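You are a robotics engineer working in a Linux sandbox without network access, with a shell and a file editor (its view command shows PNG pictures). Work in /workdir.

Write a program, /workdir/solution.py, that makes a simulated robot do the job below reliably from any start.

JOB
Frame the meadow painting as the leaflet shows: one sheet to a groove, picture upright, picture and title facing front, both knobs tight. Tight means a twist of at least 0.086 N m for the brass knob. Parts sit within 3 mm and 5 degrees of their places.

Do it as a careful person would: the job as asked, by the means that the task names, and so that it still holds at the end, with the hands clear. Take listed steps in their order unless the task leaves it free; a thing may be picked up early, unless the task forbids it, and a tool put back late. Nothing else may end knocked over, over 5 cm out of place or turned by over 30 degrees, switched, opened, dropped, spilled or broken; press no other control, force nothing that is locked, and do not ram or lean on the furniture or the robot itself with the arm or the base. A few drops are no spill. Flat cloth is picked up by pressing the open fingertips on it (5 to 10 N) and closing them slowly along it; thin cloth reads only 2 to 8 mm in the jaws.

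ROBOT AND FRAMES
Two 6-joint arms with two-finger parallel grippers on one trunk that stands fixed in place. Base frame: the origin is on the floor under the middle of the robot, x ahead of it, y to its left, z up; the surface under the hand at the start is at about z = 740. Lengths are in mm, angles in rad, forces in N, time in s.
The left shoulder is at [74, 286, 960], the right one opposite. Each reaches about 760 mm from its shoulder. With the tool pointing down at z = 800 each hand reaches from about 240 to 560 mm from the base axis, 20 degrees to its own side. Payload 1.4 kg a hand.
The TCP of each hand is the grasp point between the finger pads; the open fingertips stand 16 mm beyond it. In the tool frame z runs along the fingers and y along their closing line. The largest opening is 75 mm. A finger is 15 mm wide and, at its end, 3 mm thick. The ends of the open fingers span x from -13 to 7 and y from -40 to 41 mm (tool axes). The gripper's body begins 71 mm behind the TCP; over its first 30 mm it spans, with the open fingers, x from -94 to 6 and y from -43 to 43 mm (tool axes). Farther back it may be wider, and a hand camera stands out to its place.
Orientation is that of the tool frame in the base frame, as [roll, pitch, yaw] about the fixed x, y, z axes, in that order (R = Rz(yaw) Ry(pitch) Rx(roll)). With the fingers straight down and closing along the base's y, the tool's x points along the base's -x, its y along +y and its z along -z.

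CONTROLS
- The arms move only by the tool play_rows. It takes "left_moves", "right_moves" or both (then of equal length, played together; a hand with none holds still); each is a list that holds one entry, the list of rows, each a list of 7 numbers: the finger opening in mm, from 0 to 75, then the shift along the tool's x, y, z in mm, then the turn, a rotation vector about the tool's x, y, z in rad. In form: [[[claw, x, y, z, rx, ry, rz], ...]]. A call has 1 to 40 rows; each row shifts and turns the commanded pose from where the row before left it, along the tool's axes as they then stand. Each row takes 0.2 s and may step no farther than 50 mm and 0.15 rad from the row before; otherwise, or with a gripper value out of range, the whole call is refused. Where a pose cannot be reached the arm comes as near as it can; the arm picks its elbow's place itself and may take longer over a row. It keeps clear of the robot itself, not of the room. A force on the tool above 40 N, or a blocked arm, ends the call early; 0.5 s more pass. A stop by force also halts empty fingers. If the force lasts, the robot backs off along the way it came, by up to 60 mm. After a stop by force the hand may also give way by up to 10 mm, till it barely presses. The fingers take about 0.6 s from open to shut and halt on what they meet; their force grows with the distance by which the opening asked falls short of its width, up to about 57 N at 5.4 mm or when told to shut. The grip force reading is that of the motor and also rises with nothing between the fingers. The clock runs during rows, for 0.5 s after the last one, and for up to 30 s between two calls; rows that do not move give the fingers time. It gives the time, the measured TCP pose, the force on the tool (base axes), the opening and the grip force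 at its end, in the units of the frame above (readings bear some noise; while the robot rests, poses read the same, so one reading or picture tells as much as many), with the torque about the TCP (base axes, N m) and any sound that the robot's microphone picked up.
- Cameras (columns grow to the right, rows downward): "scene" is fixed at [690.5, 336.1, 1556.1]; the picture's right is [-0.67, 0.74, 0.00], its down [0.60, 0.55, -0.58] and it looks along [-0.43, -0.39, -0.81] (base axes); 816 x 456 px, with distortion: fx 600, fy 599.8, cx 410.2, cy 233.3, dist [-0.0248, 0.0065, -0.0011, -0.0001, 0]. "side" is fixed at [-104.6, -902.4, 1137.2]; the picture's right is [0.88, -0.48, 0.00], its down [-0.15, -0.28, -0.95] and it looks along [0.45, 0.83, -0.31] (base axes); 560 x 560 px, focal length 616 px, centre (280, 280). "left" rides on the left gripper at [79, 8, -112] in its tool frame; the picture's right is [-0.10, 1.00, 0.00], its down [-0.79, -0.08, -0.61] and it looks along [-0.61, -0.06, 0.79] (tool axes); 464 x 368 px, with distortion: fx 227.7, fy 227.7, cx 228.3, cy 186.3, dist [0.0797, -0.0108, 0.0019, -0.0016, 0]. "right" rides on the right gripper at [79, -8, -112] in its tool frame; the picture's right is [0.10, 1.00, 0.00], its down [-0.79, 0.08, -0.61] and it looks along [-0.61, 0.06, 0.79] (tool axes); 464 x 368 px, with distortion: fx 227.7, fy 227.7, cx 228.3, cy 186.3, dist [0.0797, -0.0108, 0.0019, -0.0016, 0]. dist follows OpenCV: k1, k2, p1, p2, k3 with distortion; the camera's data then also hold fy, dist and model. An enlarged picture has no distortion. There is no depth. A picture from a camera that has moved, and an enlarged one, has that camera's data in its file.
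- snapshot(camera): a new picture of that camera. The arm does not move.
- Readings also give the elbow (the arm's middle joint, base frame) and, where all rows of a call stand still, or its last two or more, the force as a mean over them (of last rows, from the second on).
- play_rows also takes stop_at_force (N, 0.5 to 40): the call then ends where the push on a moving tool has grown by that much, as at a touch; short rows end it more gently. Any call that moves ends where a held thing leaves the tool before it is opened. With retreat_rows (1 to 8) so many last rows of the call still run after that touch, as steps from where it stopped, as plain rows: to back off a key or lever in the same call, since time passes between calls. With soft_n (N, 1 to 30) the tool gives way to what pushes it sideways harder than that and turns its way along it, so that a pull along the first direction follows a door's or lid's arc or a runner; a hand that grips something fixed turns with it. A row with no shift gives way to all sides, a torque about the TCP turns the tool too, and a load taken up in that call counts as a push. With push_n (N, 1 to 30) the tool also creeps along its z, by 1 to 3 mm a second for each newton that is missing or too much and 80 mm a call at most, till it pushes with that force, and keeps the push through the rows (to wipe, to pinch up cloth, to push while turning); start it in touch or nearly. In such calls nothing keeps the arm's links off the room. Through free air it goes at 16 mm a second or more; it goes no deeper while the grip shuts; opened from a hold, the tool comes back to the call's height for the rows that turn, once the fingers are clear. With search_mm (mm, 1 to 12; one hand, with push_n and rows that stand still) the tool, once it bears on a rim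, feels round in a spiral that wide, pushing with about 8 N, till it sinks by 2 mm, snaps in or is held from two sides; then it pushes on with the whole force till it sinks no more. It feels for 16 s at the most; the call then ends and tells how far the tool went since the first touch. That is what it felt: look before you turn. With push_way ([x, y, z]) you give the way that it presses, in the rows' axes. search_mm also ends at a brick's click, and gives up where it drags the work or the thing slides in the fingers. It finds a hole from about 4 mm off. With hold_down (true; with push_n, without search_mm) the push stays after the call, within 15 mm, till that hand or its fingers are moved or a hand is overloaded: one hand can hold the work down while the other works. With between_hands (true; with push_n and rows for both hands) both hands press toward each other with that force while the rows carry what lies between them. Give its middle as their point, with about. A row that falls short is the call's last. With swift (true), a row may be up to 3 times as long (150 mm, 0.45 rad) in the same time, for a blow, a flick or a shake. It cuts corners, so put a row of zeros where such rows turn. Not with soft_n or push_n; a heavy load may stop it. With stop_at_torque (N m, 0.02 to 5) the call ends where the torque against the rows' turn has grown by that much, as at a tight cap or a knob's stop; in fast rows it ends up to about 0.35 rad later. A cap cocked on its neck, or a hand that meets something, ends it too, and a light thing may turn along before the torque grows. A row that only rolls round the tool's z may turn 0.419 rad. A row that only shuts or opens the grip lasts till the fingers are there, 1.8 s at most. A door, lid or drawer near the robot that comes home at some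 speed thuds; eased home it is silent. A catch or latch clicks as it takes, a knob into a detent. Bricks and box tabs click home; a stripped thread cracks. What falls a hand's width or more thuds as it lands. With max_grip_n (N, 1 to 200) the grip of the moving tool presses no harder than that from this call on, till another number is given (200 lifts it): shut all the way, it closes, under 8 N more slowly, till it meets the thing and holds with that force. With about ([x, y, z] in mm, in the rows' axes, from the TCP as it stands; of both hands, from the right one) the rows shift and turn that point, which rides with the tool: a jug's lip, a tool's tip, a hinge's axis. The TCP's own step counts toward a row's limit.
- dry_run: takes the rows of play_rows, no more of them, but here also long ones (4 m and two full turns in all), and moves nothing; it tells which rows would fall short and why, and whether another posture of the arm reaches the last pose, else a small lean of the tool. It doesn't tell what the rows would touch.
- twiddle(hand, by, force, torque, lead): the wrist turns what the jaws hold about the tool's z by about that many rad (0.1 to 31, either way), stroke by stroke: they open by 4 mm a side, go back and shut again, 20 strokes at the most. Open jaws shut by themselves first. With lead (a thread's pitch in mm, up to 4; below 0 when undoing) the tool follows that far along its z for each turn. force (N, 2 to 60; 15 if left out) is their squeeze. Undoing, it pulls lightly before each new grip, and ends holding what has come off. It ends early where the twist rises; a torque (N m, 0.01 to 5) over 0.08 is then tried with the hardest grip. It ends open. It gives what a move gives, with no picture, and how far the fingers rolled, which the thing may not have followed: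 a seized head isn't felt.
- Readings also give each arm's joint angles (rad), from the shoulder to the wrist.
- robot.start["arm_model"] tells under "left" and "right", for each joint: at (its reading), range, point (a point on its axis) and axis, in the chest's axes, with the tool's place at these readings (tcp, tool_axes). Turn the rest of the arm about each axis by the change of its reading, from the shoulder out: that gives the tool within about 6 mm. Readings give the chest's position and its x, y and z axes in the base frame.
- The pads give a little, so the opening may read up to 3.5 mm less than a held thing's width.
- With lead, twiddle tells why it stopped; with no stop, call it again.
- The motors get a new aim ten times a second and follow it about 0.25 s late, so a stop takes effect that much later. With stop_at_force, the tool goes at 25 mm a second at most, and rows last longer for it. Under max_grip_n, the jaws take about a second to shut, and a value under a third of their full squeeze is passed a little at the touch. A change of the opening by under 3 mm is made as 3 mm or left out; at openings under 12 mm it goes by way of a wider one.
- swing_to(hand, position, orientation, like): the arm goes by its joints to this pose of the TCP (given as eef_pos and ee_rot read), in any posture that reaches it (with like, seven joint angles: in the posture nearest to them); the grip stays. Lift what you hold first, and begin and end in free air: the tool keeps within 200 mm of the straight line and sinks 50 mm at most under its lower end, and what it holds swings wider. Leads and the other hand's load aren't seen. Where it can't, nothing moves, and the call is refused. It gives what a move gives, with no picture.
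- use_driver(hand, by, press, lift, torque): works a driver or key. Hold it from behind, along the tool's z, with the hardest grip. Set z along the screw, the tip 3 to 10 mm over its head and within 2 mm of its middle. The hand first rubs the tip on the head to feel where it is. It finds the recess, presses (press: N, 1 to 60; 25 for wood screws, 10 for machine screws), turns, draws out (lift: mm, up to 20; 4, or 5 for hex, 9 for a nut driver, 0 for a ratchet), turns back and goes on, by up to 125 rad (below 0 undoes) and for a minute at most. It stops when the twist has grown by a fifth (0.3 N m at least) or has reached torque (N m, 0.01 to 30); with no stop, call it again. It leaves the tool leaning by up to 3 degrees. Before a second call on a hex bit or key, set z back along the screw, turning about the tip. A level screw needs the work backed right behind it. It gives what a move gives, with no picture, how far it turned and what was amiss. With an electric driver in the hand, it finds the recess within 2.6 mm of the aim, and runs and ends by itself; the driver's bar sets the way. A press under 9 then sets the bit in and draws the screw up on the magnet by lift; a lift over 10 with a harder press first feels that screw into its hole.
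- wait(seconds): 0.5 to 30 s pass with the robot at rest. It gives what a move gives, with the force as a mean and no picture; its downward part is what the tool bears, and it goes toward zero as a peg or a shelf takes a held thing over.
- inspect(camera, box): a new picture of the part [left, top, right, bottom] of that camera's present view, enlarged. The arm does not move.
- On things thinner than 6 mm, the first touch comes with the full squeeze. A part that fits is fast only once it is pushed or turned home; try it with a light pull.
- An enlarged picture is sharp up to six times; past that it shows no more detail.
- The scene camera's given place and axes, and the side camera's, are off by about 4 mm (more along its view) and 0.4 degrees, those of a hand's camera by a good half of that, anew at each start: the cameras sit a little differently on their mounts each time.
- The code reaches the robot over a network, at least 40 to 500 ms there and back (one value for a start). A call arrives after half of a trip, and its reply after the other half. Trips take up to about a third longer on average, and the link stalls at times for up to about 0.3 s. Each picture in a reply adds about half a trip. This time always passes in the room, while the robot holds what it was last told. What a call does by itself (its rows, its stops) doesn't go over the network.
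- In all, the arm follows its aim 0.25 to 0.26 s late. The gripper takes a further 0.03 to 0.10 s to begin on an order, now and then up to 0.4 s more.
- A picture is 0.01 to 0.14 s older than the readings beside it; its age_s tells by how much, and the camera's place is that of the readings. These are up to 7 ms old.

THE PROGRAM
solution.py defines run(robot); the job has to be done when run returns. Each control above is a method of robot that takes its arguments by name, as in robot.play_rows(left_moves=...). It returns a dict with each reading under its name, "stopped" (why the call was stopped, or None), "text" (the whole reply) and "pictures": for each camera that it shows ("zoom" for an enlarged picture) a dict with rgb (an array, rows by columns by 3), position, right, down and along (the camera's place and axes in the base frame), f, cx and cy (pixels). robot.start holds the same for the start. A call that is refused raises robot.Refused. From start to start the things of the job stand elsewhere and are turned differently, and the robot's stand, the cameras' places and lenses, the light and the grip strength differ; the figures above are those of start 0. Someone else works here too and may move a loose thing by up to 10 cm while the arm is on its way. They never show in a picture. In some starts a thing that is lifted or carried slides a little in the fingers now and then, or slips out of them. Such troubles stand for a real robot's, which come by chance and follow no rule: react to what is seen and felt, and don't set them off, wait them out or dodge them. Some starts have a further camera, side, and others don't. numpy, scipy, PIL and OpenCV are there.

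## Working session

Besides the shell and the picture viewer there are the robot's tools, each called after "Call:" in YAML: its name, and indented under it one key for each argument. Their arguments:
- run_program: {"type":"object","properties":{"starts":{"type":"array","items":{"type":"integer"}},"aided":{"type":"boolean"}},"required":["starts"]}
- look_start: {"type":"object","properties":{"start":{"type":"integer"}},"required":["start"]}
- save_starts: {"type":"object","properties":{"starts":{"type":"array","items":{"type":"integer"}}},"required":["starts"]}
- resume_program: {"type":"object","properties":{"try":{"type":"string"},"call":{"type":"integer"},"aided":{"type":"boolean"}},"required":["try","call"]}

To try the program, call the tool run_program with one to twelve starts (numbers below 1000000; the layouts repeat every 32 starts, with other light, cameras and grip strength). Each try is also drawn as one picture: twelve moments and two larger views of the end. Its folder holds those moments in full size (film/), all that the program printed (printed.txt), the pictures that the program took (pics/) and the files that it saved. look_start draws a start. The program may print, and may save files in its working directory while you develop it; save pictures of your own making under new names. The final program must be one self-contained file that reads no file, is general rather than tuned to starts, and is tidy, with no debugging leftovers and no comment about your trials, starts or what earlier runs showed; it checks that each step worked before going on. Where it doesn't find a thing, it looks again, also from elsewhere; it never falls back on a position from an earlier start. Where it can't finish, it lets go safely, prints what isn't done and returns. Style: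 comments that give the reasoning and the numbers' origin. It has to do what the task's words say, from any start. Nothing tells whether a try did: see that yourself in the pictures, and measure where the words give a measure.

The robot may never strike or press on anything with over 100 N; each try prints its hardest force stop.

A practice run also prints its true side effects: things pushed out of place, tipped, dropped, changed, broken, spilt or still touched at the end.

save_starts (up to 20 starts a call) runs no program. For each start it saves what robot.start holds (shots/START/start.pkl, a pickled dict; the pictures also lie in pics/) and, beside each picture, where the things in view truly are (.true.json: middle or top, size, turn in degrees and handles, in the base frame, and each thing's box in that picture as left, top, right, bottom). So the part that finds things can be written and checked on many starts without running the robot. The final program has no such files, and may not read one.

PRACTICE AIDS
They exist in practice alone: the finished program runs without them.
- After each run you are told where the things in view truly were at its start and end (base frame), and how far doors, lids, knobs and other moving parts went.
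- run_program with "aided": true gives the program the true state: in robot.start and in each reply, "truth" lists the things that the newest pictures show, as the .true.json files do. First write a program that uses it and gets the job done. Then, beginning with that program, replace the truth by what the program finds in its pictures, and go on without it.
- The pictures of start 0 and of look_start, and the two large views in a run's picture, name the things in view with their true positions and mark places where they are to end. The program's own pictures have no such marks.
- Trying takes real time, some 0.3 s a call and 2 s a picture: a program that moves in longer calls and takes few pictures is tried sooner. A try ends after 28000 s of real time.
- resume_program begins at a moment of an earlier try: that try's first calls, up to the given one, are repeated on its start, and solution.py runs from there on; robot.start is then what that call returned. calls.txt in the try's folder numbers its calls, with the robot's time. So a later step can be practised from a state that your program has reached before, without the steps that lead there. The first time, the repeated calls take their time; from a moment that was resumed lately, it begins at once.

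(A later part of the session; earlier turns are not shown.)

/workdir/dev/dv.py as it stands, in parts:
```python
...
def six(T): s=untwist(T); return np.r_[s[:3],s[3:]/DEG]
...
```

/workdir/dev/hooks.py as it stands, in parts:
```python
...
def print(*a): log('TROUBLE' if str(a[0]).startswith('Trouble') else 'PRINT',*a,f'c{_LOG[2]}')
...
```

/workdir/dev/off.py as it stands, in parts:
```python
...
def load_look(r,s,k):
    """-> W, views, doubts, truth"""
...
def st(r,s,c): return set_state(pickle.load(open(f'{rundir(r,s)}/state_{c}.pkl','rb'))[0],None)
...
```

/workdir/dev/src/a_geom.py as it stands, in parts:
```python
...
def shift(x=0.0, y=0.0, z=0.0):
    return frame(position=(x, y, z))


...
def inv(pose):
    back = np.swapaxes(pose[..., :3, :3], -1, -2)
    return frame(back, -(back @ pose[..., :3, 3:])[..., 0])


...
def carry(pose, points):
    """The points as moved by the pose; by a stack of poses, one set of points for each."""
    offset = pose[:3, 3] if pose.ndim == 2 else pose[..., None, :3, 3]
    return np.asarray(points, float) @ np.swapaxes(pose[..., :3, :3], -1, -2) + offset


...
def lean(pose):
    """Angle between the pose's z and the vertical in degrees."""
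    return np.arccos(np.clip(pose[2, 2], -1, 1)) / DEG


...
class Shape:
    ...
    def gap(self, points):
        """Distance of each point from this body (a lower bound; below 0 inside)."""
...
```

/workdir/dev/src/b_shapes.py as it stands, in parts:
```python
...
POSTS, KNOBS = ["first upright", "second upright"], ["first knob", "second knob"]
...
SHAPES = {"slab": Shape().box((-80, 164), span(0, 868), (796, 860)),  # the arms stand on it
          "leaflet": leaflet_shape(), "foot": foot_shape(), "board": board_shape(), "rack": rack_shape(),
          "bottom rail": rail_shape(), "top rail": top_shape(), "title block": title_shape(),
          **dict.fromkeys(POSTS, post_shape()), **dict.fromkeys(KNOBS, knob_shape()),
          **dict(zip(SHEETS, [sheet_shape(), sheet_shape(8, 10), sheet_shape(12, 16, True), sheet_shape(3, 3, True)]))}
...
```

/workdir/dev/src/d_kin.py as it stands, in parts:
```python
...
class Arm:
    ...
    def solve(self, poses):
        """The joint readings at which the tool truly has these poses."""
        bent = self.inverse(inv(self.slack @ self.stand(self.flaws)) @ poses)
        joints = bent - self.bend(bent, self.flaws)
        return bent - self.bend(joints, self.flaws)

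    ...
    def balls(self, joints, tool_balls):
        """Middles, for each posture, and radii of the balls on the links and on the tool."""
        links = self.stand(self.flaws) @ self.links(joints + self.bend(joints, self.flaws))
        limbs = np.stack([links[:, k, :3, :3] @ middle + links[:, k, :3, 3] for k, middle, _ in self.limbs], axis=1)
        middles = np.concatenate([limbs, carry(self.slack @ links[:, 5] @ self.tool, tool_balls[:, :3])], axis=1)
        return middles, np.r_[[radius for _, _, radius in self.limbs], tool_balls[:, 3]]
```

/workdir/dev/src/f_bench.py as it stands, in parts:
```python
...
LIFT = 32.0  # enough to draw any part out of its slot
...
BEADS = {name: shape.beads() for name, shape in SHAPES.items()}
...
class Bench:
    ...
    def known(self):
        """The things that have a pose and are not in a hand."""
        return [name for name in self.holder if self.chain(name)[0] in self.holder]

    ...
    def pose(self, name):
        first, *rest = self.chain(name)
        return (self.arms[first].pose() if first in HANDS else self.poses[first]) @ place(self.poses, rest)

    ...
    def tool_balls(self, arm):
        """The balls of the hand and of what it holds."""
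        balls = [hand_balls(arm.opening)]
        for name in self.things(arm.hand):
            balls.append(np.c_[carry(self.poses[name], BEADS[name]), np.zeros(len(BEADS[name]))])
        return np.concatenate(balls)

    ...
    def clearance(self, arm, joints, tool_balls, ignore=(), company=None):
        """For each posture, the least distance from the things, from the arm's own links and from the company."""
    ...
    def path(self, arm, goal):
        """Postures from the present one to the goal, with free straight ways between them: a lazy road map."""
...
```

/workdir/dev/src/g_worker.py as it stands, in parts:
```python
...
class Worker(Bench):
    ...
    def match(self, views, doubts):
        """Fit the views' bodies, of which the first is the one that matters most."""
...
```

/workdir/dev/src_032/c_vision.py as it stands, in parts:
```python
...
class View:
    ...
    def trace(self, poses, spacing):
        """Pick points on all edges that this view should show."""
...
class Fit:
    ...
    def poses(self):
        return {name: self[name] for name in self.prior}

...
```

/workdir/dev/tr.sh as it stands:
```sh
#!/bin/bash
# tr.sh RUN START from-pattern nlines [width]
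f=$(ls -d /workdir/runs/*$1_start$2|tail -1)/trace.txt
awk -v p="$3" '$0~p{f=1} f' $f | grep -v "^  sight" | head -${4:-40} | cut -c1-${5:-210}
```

View /workdir/m0.png

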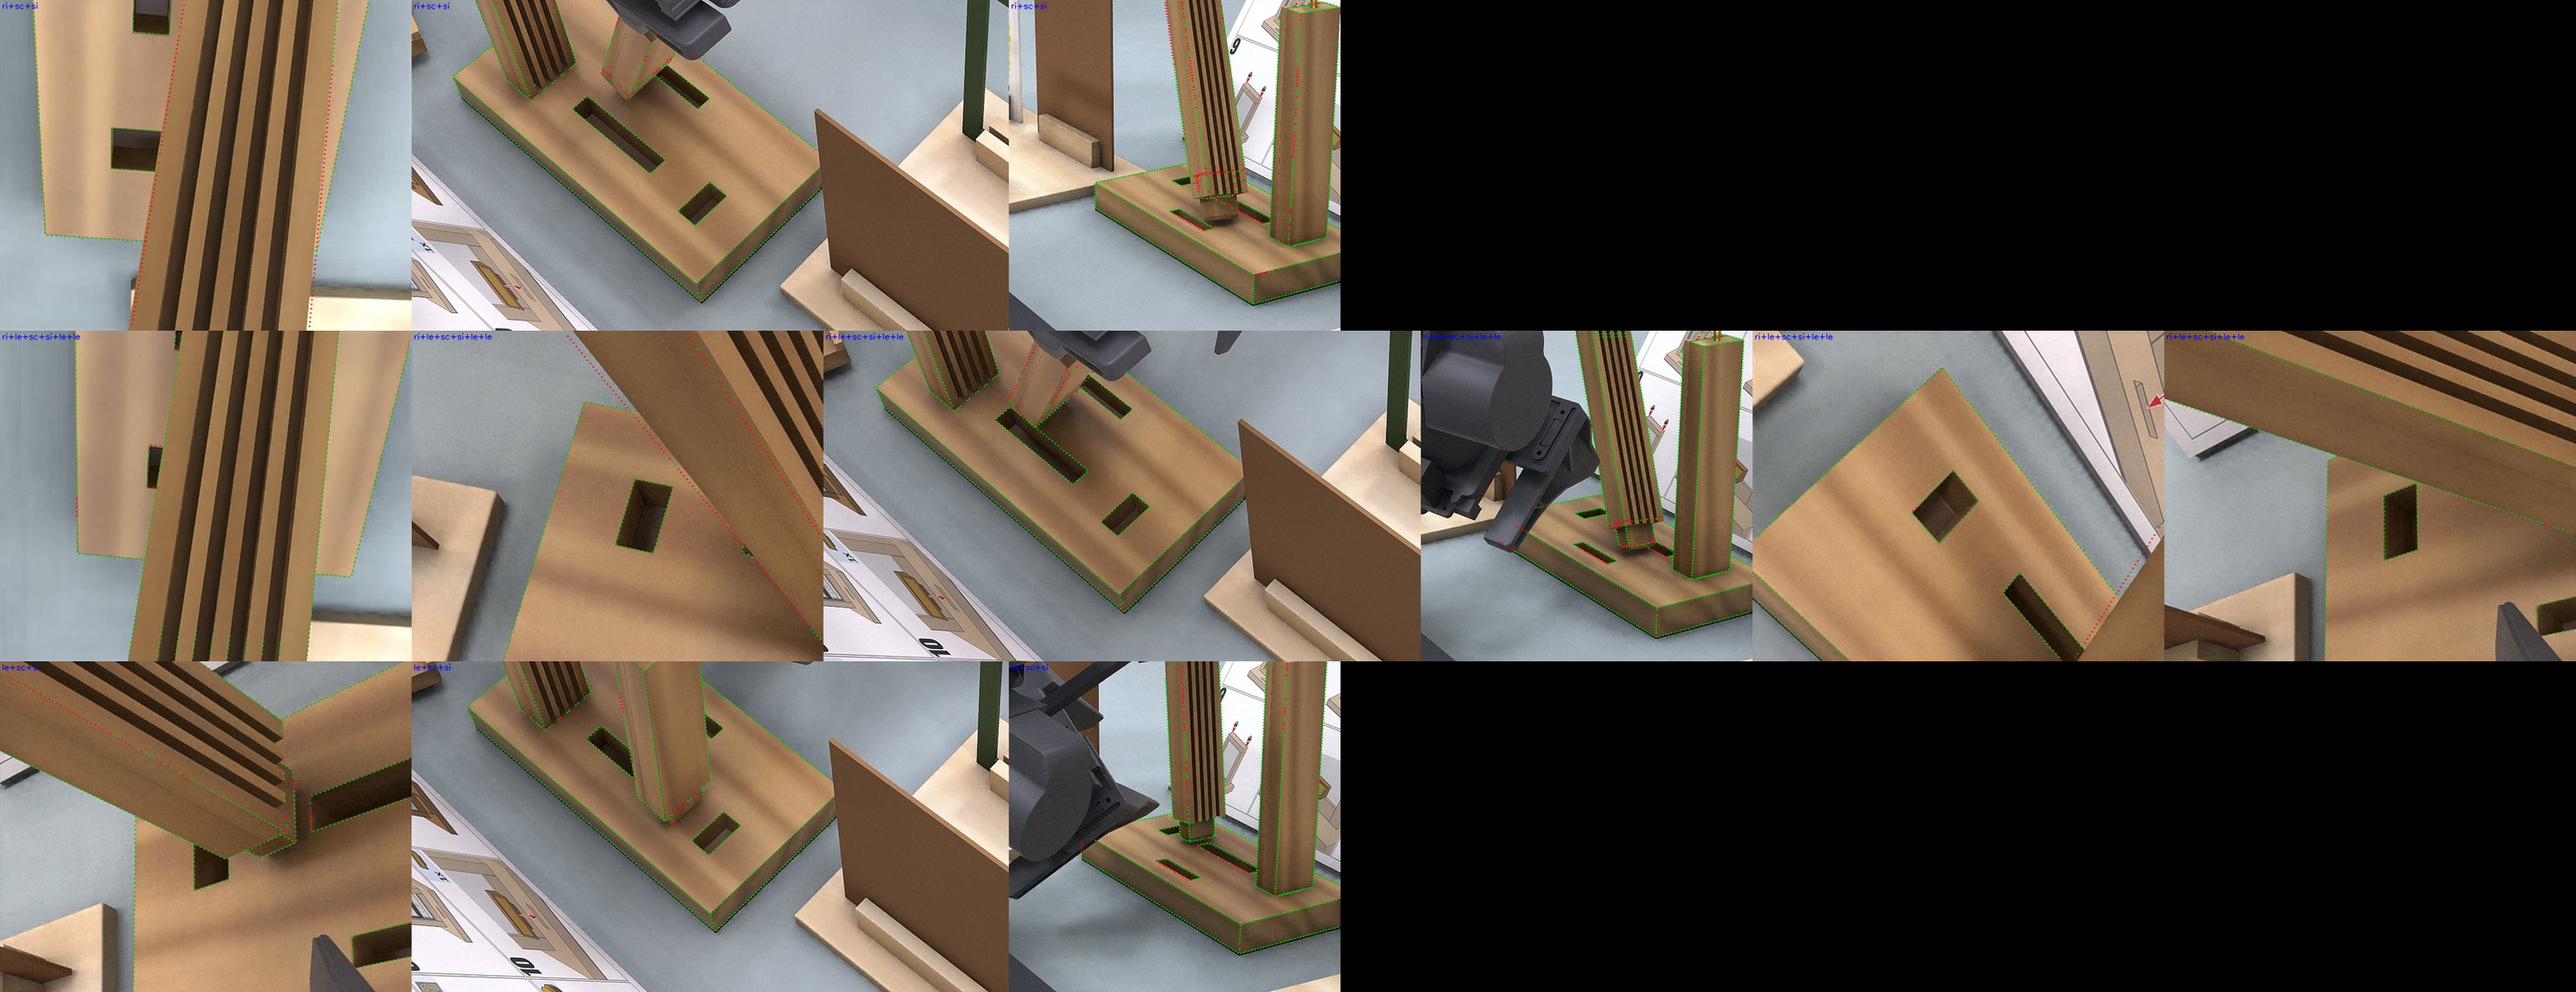

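```bash
cd /workdir; . dev/env; cat dev/logic.py; cat dev/off.py; grep -n "def beads" -A14 dev/src/a_geom.py; dev/tr.sh 040 8 "STATE window mount" 16 170;  dev/tr.sh 040 9 "STATE meadow painting call 338" 60 170
```

```text
# whole job on a perfect kinematic robot without vision: python dev/logic.py N...
exec(open('dev/off.py').read())
import traceback
class Dry(Fitter):
    def explore(s): pass
    def look(s,*a,**k): pass
    def measure(s,*a): pass
    def locate(s,n): s.lost.discard(n)
    def close_on(s,arm,name,g): s.robot.width[arm.hand]=g.widths[0]-.8;super().close_on(arm,name,g)
    def knob_gap(s,arm,name): s.robot.width[arm.hand]=17;s.poses[name][2,3]=max(TOP_Z,s.poses[name][2,3]-1.5);return s.poses[name][2,3]-TOP_Z
    def above(s,name): return max(super().above(name),0)
for _n in('take','hand_over','set_down','fit_part','screw','withdraw'):
    def f(s,*a,_n=_n):
        s.robot.steps.append(_n[:4]+''.join(':'+(x.hand[0] if isinstance(x,Arm) else sh(x)) for x in a if isinstance(x,(Arm,str))));return getattr(Fitter,_n)(s,*a)
    setattr(Dry,_n,f)
class Fake2(Fake):
    def play_rows(s,**k):
        r=super().play_rows(**k)
        for h,a in s.W.arms.items():
            if a.claw==0: r[h+'_gripper_width']=s.width[h];r[h+'_ft_torque']=[0,0,.2]
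        return r
for n in map(int,sys.argv[1:]):
    R=Fake2(n);R.steps=[];R.width=dict(left=18,right=18);W=truth_bench(Dry(R),all_truth(n));R.W=W;W.lost.clear();t=time.time()
    if n in LEAF: x,y,a=LEAF[n];W.put('leaflet',W.pose('foot')@level(x,y,TABLE_Z-FOOT_Z,a))
    exec(os.environ.get('PRE',''))
    try:
        for a in W.arms.values(): W.park(a)
        W.work();[W.finish(a) for a in W.arms.values()];res='OK'+str(W.undone())
    except Exception as e: res='FAIL '+(str(e) if isinstance(e,Trouble) else traceback.format_exc()[-700:])
    print(n,res,f'{time.time()-t:.0f}s calls {R.calls} rows {R.rows}',' '.join(x for x in R.steps if x[:4] not in('take','fit_','scre')),flush=True)
# offline harness: exec(open('dev/off.py').read())
import glob,os
os.environ['OPENBLAS_NUM_THREADS']=os.environ['OMP_NUM_THREADS']='1'
for _f in sorted(glob.glob('/workdir/dev/src/[a-z]_*.py'))+['/workdir/dev/dv.py']: exec(compile(open(_f).read(),_f,'exec'))
class Fake:
    class Refused(Exception): pass
    def __init__(s,n):
        s.start=pickle.load(open(f'/workdir/shots/{n}/start.pkl','rb'));s.W=None;s.calls=0;s.rows=0
    def play_rows(s,left_moves=None,right_moves=None,**k):
        r={'stopped':None};s.calls+=1
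        for h,m in(('left',left_moves),('right',right_moves)):
            a=s.W.arms[h];T=a.aim;w=a.claw
            for row in (m[0] if m else []):
                assert np.linalg.norm(row[1:4])<=50 and np.linalg.norm(row[4:])<=0.15,row
                s.rows+=1;T=T@twist(np.array(row[1:]))
            r.update({h+'_eef_pos':T[:3,3],h+'_ee_rot':Rotation.from_matrix(T[:3,:3]).as_euler('xyz'),h+'_gripper_width':w,h+'_contact_force':[0,0,0],h+'_ft_torque':[0,0,0],h+'_grip_force':0})
        return r
def rundir(r,s): return sorted(glob.glob(f'/workdir/runs/*{r}_start{s}'))[-1]
def load_look(r,s,k):
    """-> W, views, doubts, truth"""
    d,doubts,pics,now=pickle.load(open(f'{rundir(r,s)}/L{k:03d}.pkl','rb'));W=set_state(d,None);views=[]
    keep={h:(a.joints,a.slack) for h,a in W.arms.items()}
    for p in pics:
        T=p['pose'];P=Picture(dict(rgb=cv2.imdecode(p['png'],1),f=p['f'],cx=p['middle'][0]+.5,cy=p['middle'][1]+.5,position=T[:3,3],right=T[:3,0],down=T[:3,1],along=T[:3,2]))
        cam,names,eye,arms=p['how']
        for h,(j,sl) in arms.items(): W.arms[h].joints,W.arms[h].slack=j,sl
        views.append(W.view(cam,P,names,eye));views[-1].how=p["how"]
    for h,(j,sl) in keep.items(): W.arms[h].joints,W.arms[h].slack=j,sl
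    return W,views,doubts,now
LEAF={2:(153,10,-12),3:(115,-27,-19),5:(140,52,3),9:(151,4,10),16:(147,14,3)}
def planned(n):
    R=Fake(n);T=all_truth(n);W=truth_bench(Fitter(R),T);R.W=W;W.lost.clear()
    if n in LEAF: x,y,a=LEAF[n];W.put('leaflet',W.pose('foot')@level(x,y,TABLE_Z-FOOT_Z,a))
    for a in W.arms.values(): a.joints=a.goal=a.inverse(PARKED[a.hand])[0];a.aim=PARKED[a.hand]
    g=W.foot_goal()
    if not unhandy(W.pose('foot'))<max(unhandy(g)+.5,1): W.put('foot',g)
    return W
def st(r,s,c): return set_state(pickle.load(open(f'{rundir(r,s)}/state_{c}.pkl','rb'))[0],None)
def load_pic(W,r,s,c,hand):
    f=glob.glob(f'{rundir(r,s)}/pics/{c:03d}_*.json');f=[x for x in f if 'true' not in x][0];d=json.load(open(f));d['rgb']=cv2.imread(f[:-4]+'png')[...,::-1]
    P=Picture(d);a=W.arms[hand];a.slack=np.eye(4);a.joints=a.inverse(P.pose@inv(a.eye))[0];P.pose=W.lens(hand).pose;return P
229:    def beads(self, spacing=12):
230-        """Points on the corners and along the edges."""
231-        runs = [np.linspace(a, b, int(np.linalg.norm(np.subtract(a, b)) / spacing) + 2) for a, b in self.edges]
232-        points = np.concatenate([self.corners] + runs)
233-        return points[np.unique(np.round(points / 5), axis=0, return_index=True)[1]]
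234-
235-
236-def span(middle, size):
237-    return middle - size / 2, middle + size / 2
STATE window mount call 376 cpu129
take right window mount tool[0 -8 149 -98 98 45] c376
park left c376
  L038 ri rack:172/0.63 rack[-1.3 0.5 0 0 0 0]
  settle 1.50 [0.1 1.2 -0.2] trim [-0.4 1.2 -0.7] c382
  settle 1.00 [-0.3 -0.4 0.1] trim [-0.2 1.9 -1.9] c384
  width 1.10 of 2.00 54.00 [1.0 0 0 0 -0.1 0]
  MOVED sheet rack [428.0 271.0 755.0] -88.00 0 c386
fit_part right window mount c386
  L039 le+sc+si window:614/0.79 foot:349/1.00 u1:266/0.94 u2:338/0.97 bottom:150/0.97 window[-0.5 -0.1 0.8 0.1 0.1 0] foot[0.6 0.4 0 0 0 0]
    at window [-32.2 0.9 155.7 -0.2 0.3 0] err[0.1 -1.1 0.7] tilt0/0 c390
thread right window mount   112.00 c390
  settle 0.70 [-0.3 -0.3 -0.7] trim [0.5 1.2 1.2] c395
  L040 ri+le+sc+si window:815/0.69 foot:255/0.99 u1:254/0.93 u2:386/0.97 bottom:187/0.97 window[-0.4 -0.2 0.3 0.2 -0.1 -0.2] foot[-0.5 0.1 0 0 0 0]
    at window [1.1 2.1 152.4 4.7 -0.1 0] err[0.1 -0.4 1.2] tilt5/5 c399
  settle 0.70 [0.2 -0.2 0.1] trim [-0.2 1.5 0.9] c402
STATE meadow painting call 338 cpu125
take left meadow painting tool[0 -46 151 -122 122 11] c338
  L035 le rack:197/0.79 rack[-0.4 0.8 0 0 0 -0.1]
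  settle 1.50 [0.5 0.3 0.9] trim [-0.6 0.6 -1.5] c343
  settle 1.00 [-0.1 0 -0.5] trim [-0.4 1.3 -2.2] c345
  width 1.40 of 2.00 53.90 [-0.2 0 -2.1 0 0 0]
hand_over left meadow painting tool[0 2 4 0 0 90]  c347
  L036 le+ri meadow:135/0.81 meadow[-0.4 0.6 0.1 0.1 0.1 -0.1]
  settle 1.50 [0.9 0.8 1.1] trim [0 0.7 1.9] c354
  settle 1.00 [0.4 -0.4 -0.2] trim [0 0.7 1.9] c355
  width 1.40 of 2.00 54.10 [0.2 0 0 0 0.1 0]
hand_over right meadow painting tool[0 9 147 91 91 -52]  c358
  L037 le+ri meadow:99/0.70 meadow[0.2 0.2 0.2 0.1 0 -0.6]
  settle 1.50 [0.3 -1.0 0.1] trim [0 0 0] c364
  settle 1.00 [-0.1 0.1 0.2] trim [0.6 -0.9 -1.8] c366
  width 1.40 of 2.00 53.60 [0 0 0 0 0 0]
fit_part left meadow painting c369
  L038 ri+sc meadow:399/0.86 u1:237/1.00 u2:210/0.98 meadow[0.4 -1.0 0.5 -0.5 -0.2 0] foot[0 -0.2 0 0 0 -0.1]
    at meadow [-29.6 -1.6 156.1 -0.5 -0.5 0.2] err[1.4 0.6 0.1] tilt1/1 c372
thread left meadow painting   112.00 c372
  settle 0.70 [0.2 -0.5 -0.5] trim [0.7 -1.0 2.4] c375
  L039 ri+sc+si meadow:541/0.95 foot:135/0.85 u1:329/0.98 u2:264/0.96 bottom:70/0.89 meadow[0.2 0.8 -0.1 0.1 -0.1 0.2] foot[-0.6 -0.2 0 0 0 0]
    at meadow [1.1 4.1 152.5 5.3 0.4 0.2] err[1.4 0.3 1.2] tilt5/5 c378
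  settle 0.70 [0.2 0.2 -0.8] trim [0.9 -1.4 4.1] c381
  L040 ri+sc+si meadow:517/0.91 foot:135/0.87 u1:320/0.98 u2:266/0.97 bottom:62/0.85 meadow[-0.1 -0.2 -0.1 -0.1 0 0] foot[0 0.2 0 0 0 0]
    at meadow [-0.8 1.6 153.0 5.4 0.5 0.2] err[0.9 -0.4 0.6] tilt5/5 c384
  settle 0.70 [-0.1 -0.1 -1.4] trim [1.5 -1.2 4.5] c389
  lag 1.82 [1.1 -1.1 1.8] [1.4, -0.9, 0.2]
TROUBLE Trouble: something is in the way of the left hand. c394
withdraw left c394
retreat left c394
withdraw right c395
retreat right c395
STATE meadow painting call 396 cpu134
fit_part left meadow painting c396
  L041 ri+sc+ri meadow:521/0.86 foot:11/0.92 u1:343/0.98 u2:353/0.98 bottom:58/0.97 meadow[0.4 0.8 0.3 0.1 -0.1 0.1] foot[0.1 0.1 0 0 0 0]
  L042 ri+sc+ri+ri meadow:704/0.84 foot:20/1.00 u1:469/0.98 u2:435/0.96 bottom:101/0.96 meadow[0.4 0.7 0.3 0.1 -0.2 0.1] foot[0.2 0 0 0 0 0]
    at meadow [-29.5 0.7 153.1 0.1 0 0.1] err[1.1 0.1 0.1] tilt0/0 c404
thread left meadow painting   112.00 c404
  settle 0.70 [0.2 -0.1 1.0] trim [1.1 -1.2 1.9] c408
  L043 ri+sc+si meadow:456/0.88 foot:77/0.74 u1:347/0.97 u2:208/0.94 bottom:103/0.88 meadow[-0.2 -0.3 -0.1 0 0.1 0] foot[-0.1 -0.1 0 0 0 0]
  L044 ri+sc+si+ri meadow:596/0.81 foot:87/0.84 u1:481/0.96 u2:322/0.81 bottom:104/0.90 meadow[-0.3 -0.3 0.1 0 0.1 0] foot[-0.1 -0.2 0 0 0 -0.1]
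    at meadow [-0.3 2.0 151.1 5.3 0.7 -0.1] err[1.3 0 0.8] tilt5/5 c413
  lag -1.89 [1.2 -0.7 -1.9] [1.3, 0.1, 0.2]
  settle 0.70 [-0.1 0.1 -0.6] trim [0.6 -0.8 1.9] c417
  nopath right [20.4 25.0]
  L045 le+ri+sc+si+ri meadow:652/0.79 foot:165/1.00 u1:453/0.89 u2:326/0.76 bottom:79/0.93 meadow[0.4 -0.1 0.9 -0.1 0 -0.1] foot[-0.1 -0.1 0 0 0 0.1]
    at meadow [-0.1 -1.3 142.7 5.2 0.4 0] err[1.3 0.4 1.4] tilt5/5 c423
  lag -2.29 [1.1 -0.7 -2.3] [2.6, -0.2, 1.1]
  L046 le+ri+sc+si+ri meadow:639/0.83 foot:295/1.00 u1:566/0.92 u2:403/0.92 bottom:231/0.86 meadow[0 -1.0 0.2 0 0 0] foot[0.1 -0.2 0 0 0 0]
    at meadow [-0.3 -1.3 122.6 1.6 0.1 -0.1] err[0.9 -0.2 0.6] tilt2/2 c431
let_go left meadow painting foot 14 c432
  L047 sc+ri+le+si meadow:266/0.75 foot:442/1.00 u1:436/0.88 u2:456/0.86 bottom:271/0.88 meadow[0.2 -0.2 0.1 0.1 0.4 -0.3] foot[0.2 -0.3 0 0 0 0]
    sits meadow [-0.4 -0.1 0.1 0.1 0.4 -0.2] err[0.8 1.0 0.1] tilt0/0 c438
STATE window mount call 438 cpu171
take right window mount tool[0 -9 147 -91 91 52] c438
park left c438
  L048 ri rack:125/0.64 rack[1.7 -1.1 0 0 0 -0.3]
  settle 1.50 [0 1.3 -0.8] trim [-0.3 1.1 -0.9] c444
  settle 1.00 [-0.6 0 -0.8] trim [-0.3 1.1 -0.9] c445
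```

```bash
cd /workdir; . dev/env; cat > /tmp/t1.py <<'E'
exec(open('dev/off.py').read())
W,views,doubts,now=load_look('040',0,19)
W0=st('040',0,211)
arm=W.arms['right'];name=POSTS[1]
end=arm.joints.copy()
P=W0.pose(name);start=arm.solve(shift(z=LIFT)@P@inv(W.poses[name]))[0]
print(start.round(2),end.round(2),arm.goal.round(2))
arm.joints=start
for rep in range(4):
    if rep==0: W.random=W0.random
    route=W.path(arm,end);print(len(route))
    way=np.concatenate([np.linspace(a,b,12) for a,b in zip(route,route[1:])])
    T=arm.pose(way)@W.poses[name]
    tips=np.array([inv(W.pose('foot'))@t@[0,0,-16,1] for t in T])[:,:3]
    cl=W.clearance(arm,way,W.tool_balls(arm))
    if rep<2:
        for t,c,l in zip(tips[::2],cl[::2],T[::2]): print(t.round(),round(c),round(lean(l)))
E
python /tmp/t1.py
```

```text
[-0.37  0.36  1.52  1.12  1.73  1.19] [ 0.57  0.73  0.97  1.3   1.4  -1.04] [ 0.57  0.73  0.97  1.27  1.41 -1.06]
4
[ -29. -295.   15.] 16 0
[ -26. -276.   16.] 17 1
[ -23. -259.   17.] 18 2
[ -22. -242.   18.] 18 3
[ -20. -226.   19.] 19 4
[ -19. -210.   19.] 20 5
[ -19. -203.   20.] 20 5
[  -1. -185.   23.] 22 4
[  17. -165.   26.] 20 2
[  37. -144.   30.] 22 1
[  57. -119.   34.] 26 3
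[ 78. -91.  39.] 17 6
[ 88. -76.  42.] 21 8
[ 75. -49.  37.] 13 6
[ 60. -24.  31.] 23 4
[44.  1. 26.] 26 2
[27. 26. 21.] 21 1
[ 9. 49. 16.] 16 1
3
[ -29. -295.   15.] 16 0
[   6. -254.   26.] 26 2
[  35. -209.   36.] 29 3
[  61. -159.   47.] 39 6
[  81. -105.   59.] 29 8
[ 96. -47.  71.] 31 11
[101. -15.  78.] 37 13
[80. -2. 64.] 38 9
[61. 10. 52.] 43 6
[43. 24. 40.] 40 4
[25. 38. 29.] 29 1
[ 8. 53. 19.] 19 1
3
4
```

```bash
cd /workdir; . dev/env; grep -H "^scan leaflet\|^scan foot" runs/040_start*/trace.txt | cut -c1-170; grep -n "leaflet" -B1 -A8 dev/src/b_shapes.py | sed -n 1,50p; cat >> /tmp/t1.py <<'E'
W.random=st('040',0,211).random
route=W.path(arm,end);way=np.concatenate([np.linspace(a,b,20) for a,b in zip(route,route[1:])])
mid,rad=arm.balls(way,W.tool_balls(arm));n=len(BEADS[name])
for th in W.known():
    g=SHAPES[th].gap(carry(inv(W.pose(th)),mid))-rad
    print(th,g[:,-n:].min().round(),g[:,-n:].min(1).argmin(),g[:,6:-n].min().round())
print(six(W.pose('leaflet')),six(W.pose('foot')))
E
python /tmp/t1.py | tail -18
```

```text
runs/040_start0/trace.txt:scan foot [ 386. -142.  751.] h1 lean0 truth ([380.0, -136.0, 751.0], 2.0, 0)
runs/040_start0/trace.txt:scan leaflet [ 635. -139.  872.] h0 lean0 truth ([635.0, -140.0, 873.0], 0.0, 0)
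runs/040_start3/trace.txt:scan foot [510. -24. 751.] h7 lean0 truth ([512.0, -26.0, 751.0], 8.0, 0)
runs/040_start3/trace.txt:scan leaflet [719. -55. 872.] h-10 lean0 truth None
runs/040_start5/trace.txt:scan foot [508.  19. 751.] h-11 lean0 truth ([504.0, 16.0, 751.0], -12.0, 0)
runs/040_start5/trace.txt:scan leaflet [740.  23. 872.] h-10 lean0 truth None
runs/040_start6/trace.txt:scan foot [ 413. -129.  751.] h-18 lean0 truth ([414.0, -136.0, 751.0], -19.0, 0)
runs/040_start6/trace.txt:scan leaflet [ 637. -152.  872.] h-2 lean0 truth ([642.0, -148.0, 873.0], -2.0, 0)
runs/040_start8/trace.txt:scan foot [436.   5. 751.] h-12 lean0 truth ([442.0, 3.0, 751.0], -11.0, 0)
runs/040_start8/trace.txt:scan leaflet [663.  -8. 872.] h-0 lean0 truth ([675.0, -11.0, 873.0], 0.0, 0)
runs/040_start9/trace.txt:scan foot [494.  16. 751.] h-9 lean0 truth ([495.0, 17.0, 751.0], -9.0, 0)
runs/040_start9/trace.txt:scan leaflet [741.  -3. 872.] h2 lean0 truth None
98-
99:def leaflet_shape():
100-    """Origin under the lower edge of its sheet, which leans back by 30 degrees on a stand with two ribs."""
101-    shape = Shape().line((0, -210, 1), (153, -210, 265), (153, 210, 265), (0, 210, 1)).rim((0, 193), (-210, 210), 1)
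102-    shape.solid([(x + back, y, z) for x, z in ((0, 0), (153, 265)) for y in (-210, 210) for back in (0, 2)])
103-    for rib in (-126, 126):
104-        shape.line((5, rib, 1), (183, rib, 1), (123, rib, 210))
105-        shape.solid([(x, y, z) for x, z in ((2, 0), (183, 0), (123, 210)) for y in span(rib, 2)])
106-    return shape
107-
--
112-SHAPES = {"slab": Shape().box((-80, 164), span(0, 868), (796, 860)),  # the arms stand on it
113:          "leaflet": leaflet_shape(), "foot": foot_shape(), "board": board_shape(), "rack": rack_shape(),
114-          "bottom rail": rail_shape(), "top rail": top_shape(), "title block": title_shape(),
115-          **dict.fromkeys(POSTS, post_shape()), **dict.fromkeys(KNOBS, knob_shape()),
116-          **dict(zip(SHEETS, [sheet_shape(), sheet_shape(8, 10), sheet_shape(12, 16, True), sheet_shape(3, 3, True)]))}
117-
118-FAINT = ["board", "rack", *SHEETS, *KNOBS]  # pale, clear or shiny: a good part of their edges may not show
119-
120-# Where the board and the rack keep their parts.
121-STORED = {POSTS[0]: ("board", shift(62, 85)), POSTS[1]: ("board", shift(62, 15)),
3
4
slab 244.0 0 250.0
first upright 13.0 43 22.0
first knob 102.0 15 182.0
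second knob 100.0 4 173.0
top rail 88.0 0 166.0
backing board 66.0 59 73.0
meadow painting 206.0 59 173.0
window mount 115.0 59 120.0
clear pane 227.0 59 195.0
board 16.0 0 162.0
foot 14.0 59 159.0
rack 54.0 59 162.0
leaflet 27.0 39 39.0
bottom rail 20.0 27 156.0
title block 200.0 59 255.0
[ 522.34 -147.06  740.      0.      0.     -0.4 ] [ 430.53 -134.28  762.      0.      0.      0.68]
```

```bash
cd /workdir; . dev/env; cat > /tmp/t2.py <<'E'
exec(open('dev/off.py').read())
for k in (19,27,28,29,30):
    W,views,doubts,now=load_look('040',0,k)
    n=POSTS[1];T=inv(W.poses[n]);print(k,'tool in part',T[:3,3].round(1),'pad',carry(T,(-2,0,9)).round(1),T[:3,2].round(2),'tip in foot',carry(inv(W.pose('foot'))@W.pose(n),(0,0,-16)).round(1),[ (t['centre'],t['tilt']) for t in now['frame upright']])
E
python /tmp/t2.py; grep -n "def show" -A8 dev/dv.py; cat runs/040_start0/printed.txt | head
```

```text
19 tool in part [ -0.    6.3 147.4] pad [ -0.    2.8 138.9] [ 0.   -0.17 -0.98] tip in foot [-0.7 60.9 13.6] [([462.0, -189.0, 846.0], 0), ([441.0, -104.0, 856.0], 27)]
27 tool in part [  1.1  10.8 169.7] pad [  0.7   3.8 163.7] [-0.06 -0.6  -0.8 ] tip in foot [14.  62.7  2.4] [([463.0, -189.0, 846.0], 0), ([461.0, -79.0, 863.0], 8)]
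28 tool in part [  1.1  10.8 169.7] pad [  0.7   3.8 163.7] [-0.06 -0.6  -0.8 ] tip in foot [13.9 62.5  2.2] [([463.0, -189.0, 846.0], 0), ([461.0, -79.0, 863.0], 8)]
29 tool in part [  1.1  11.1 170.7] pad [  0.8   3.5 165.6] [-0.04 -0.69 -0.72] tip in foot [15.9 64.6  3.9] [([463.0, -189.0, 846.0], 0), ([463.0, -68.0, 867.0], 1)]
30 tool in part [  1.1  10.3 170.3] pad [  0.8   2.6 165.3] [-0.04 -0.7  -0.71] tip in foot [14.1 64.4  2.3] [([463.0, -189.0, 846.0], 0), ([460.0, -65.0, 864.0], 1)]
26:def show(fit,every=False):
27-    return ' '.join([f"{sh(n)}:{fit.count[n]}/{fit.support(n):.2f}" for n in fit.count if fit.count[n] or n==fit.bodies[0]]+[f"{sh(n)}{vec(six(inv(fit.prior[n])@fit[n]))}" for n in fit.free if every or n in(fit.bodies[0],'foot')])
28-def fit_image(fit,tag='',scale=1.5):
29-    ims=[overlay(v,fit.poses(),scale*368/v.picture.rgb.shape[0],tag) for v in fit.views];h=max(i.shape[0] for i in ims)
30-    return np.hstack([np.pad(i,((0,h-i.shape[0]),(0,0),(0,0))) for i in ims])
31-def get_state(W):
32-    d={k:v for k,v in W.__dict__.items() if k not in('robot','reply')};d['arms']={h:a.__dict__ for h,a in W.arms.items()}
33-    d['lenses']={h:a.__dict__ for h,a in W.lenses.items()}
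34-    d['grasp']={k:(g.tools,g.widths,g.costs,g.fits) for k,g in W.grasp.items()};return d
```

```bash
cd /workdir; . dev/env; cat > dev/slides.py <<'E'
import re,glob,sys
for f in sorted(glob.glob('/workdir/runs/0[2-9]*_start*/trace.txt')):
    if int(f.split('/')[3][:3])<int(sys.argv[1]): continue
    ctx='';n=0;out=[]
    for l in open(f):
        if re.match(r'(take|hand_over|set_down|fit_part|let_go|screw|locate|press|insert|thread)',l): ctx=l.split()[0]+' '+l.split()[-1]
        m=re.match(r'  (L\d+) \S+ (\w+):(\d+)/([\d.]+).*? \2\[([^\]]*)\]',l)
        if m and ctx.split()[:1] in(['hand_over'],['fit_part'],['set_down'],['insert'],['thread']):
            v=[float(x) for x in m[5].split()];n+=1
            if m[2] not in('foot','rack','board') and (max(map(abs,v[:3]))>3 or max(map(abs,v[3:]))>2.5 or float(m[4])<0.55): out.append(f'   {ctx} {m[1]} {m[2]} {m[3]}/{m[4]} {v}')
    print(f.split('/')[3],n);print(*out[:7],sep='\n') if out else 0
E
python dev/slides.py 30 | cut -c1-130
```

```text
030_start15 47
   insert c908 L054 title 616/0.82 [-1.9, -5.5, 0.4, 0.1, 0.9, 0.1]
031_start13 58
   hand_over c424 L046 meadow 165/0.69 [-0.6, 6.6, 1.8, 2.4, -0.6, -0.8]
   fit_part c444 L048 meadow 401/0.84 [0.6, -5.1, 0.5, -2.3, -0.2, 0.0]
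031_start2 52
   set_down c218 L021 bottom 120/0.65 [2.2, 1.7, -3.7, -5.2, 0.3, 1.1]
   set_down c250 L025 bottom 55/0.48 [0.5, -2.7, -3.4, 2.5, -0.1, -0.2]
   set_down c282 L029 bottom 112/0.63 [-2.9, -3.5, -25.0, -3.8, 0.0, 1.0]
   fit_part c670 L080 k1 61/0.74 [0.6, -3.9, -0.3, -1.4, -0.3, 0.0]
   fit_part c822 L093 k2 55/0.69 [0.5, -3.1, -0.5, -3.1, -0.2, 0.0]
031_start3 0
031_start4 61
   insert c212 L020 u2 212/0.88 [4.2, -0.4, -1.1, -0.2, -2.7, -0.1]
   fit_part c423 L047 meadow 510/0.94 [0.4, 4.1, -0.5, 2.4, -0.1, 0.0]
   fit_part c462 L054 window 572/0.77 [0.6, 4.7, -1.2, 0.2, -0.2, 0.0]
   fit_part c793 L091 k2 46/0.79 [1.0, -1.3, -0.9, 3.7, 0.1, 0.1]
032_start0 50
   fit_part c758 L080 k2 42/0.60 [0.9, -2.0, -1.5, -2.7, -0.3, 0.0]
032_start1 80
   fit_part c688 L077 k2 54/0.78 [-0.5, 4.0, 0.1, -1.6, 0.1, 0.0]
   fit_part c688 L078 k2 70/0.71 [-0.5, 4.0, 0.1, -1.6, 0.1, 0.0]
   insert c972 L116 title 519/0.45 [-9.3, -1.3, 0.5, 0.2, 14.6, 1.1]
   insert c972 L117 title 331/0.52 [-3.2, 0.0, -1.3, 0.0, -2.1, -0.3]
   insert c972 L118 title 298/0.36 [-4.5, -1.3, -4.3, 1.0, 3.1, -0.9]
   insert c972 L119 title 431/0.46 [-3.2, -0.1, -1.3, 0.0, -2.1, -0.3]
   insert c972 L120 title 400/0.60 [1.7, -2.3, 3.1, -0.1, -11.3, -1.1]
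032_start14 61
   hand_over c253 L021 u2 172/0.81 [-4.8, -1.3, 1.6, -0.2, 1.4, 0.1]
   fit_part c404 L040 backing 403/0.82 [1.1, 3.4, 3.0, 1.0, -0.3, 0.0]
   fit_part c469 L048 meadow 510/0.85 [0.2, 3.2, 0.6, 0.6, 0.1, 0.1]
   thread c475 L053 meadow 573/0.81 [0.6, 0.0, -3.3, 0.1, -0.1, -0.3]
   fit_part c564 L060 window 914/0.75 [1.1, 4.2, 0.1, 1.1, -0.3, 0.0]
032_start3 24
   fit_part c494 L055 bottom 532/0.86 [-0.2, -3.2, 0.8, 0.4, 0.1, 0.1]
   fit_part c494 L056 bottom 628/0.83 [-0.2, -3.2, 0.8, 0.4, 0.1, 0.1]
032_start7 44
032_start8 34
   insert c182 L019 u2 239/0.91 [3.7, -0.1, 0.1, 0.0, -2.8, 0.0]
   insert c182 L020 u2 354/0.93 [3.7, -0.1, 0.0, 0.0, -2.9, 0.1]
033_start8 0
034_start8 0
035_start8 0
036_start7 0
037_start3 0
038_start7 7
039_start3 0
040_start0 51
   fit_part c219 L019 u2 293/0.76 [9.8, 64.7, 1.7, 25.6, -3.7, -0.6]
   fit_part c219 L020 u2 76/0.15 [2.0, -0.9, -0.4, -0.1, -0.6, 0.0]
   fit_part c228 L021 u2 83/0.16 [1.3, 0.7, 2.4, 0.6, -0.3, 0.0]
   fit_part c228 L022 u2 331/0.49 [1.6, 61.2, -16.8, 20.9, 0.1, -0.6]
   fit_part c228 L023 u2 285/0.42 [2.2, 57.7, -2.9, 21.8, -0.4, -0.2]
   fit_part c239 L024 u2 88/0.19 [1.0, -4.3, 0.6, -1.4, -0.3, 0.0]
   fit_part c239 L025 u2 198/0.29 [1.3, 62.3, -16.8, 22.9, 0.2, 0.3]
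040_start3 46
   set_down c230 L021 bottom 83/0.90 [0.6, 1.7, 2.5, -4.3, 0.6, -0.7]
040_start5 44
040_start6 46
   fit_part c653 L073 k2 49/0.72 [0.2, -1.2, -0.1, -3.2, -0.1, 0.0]
   insert c659 L075 k2 51/0.77 [0.1, -0.5, -1.4, 4.5, 0.1, 0.0]
040_start8 51
   fit_part c536 L058 k1 59/0.70 [-0.7, 3.1, -1.2, 4.5, 0.1, 0.0]
040_start9 51
```

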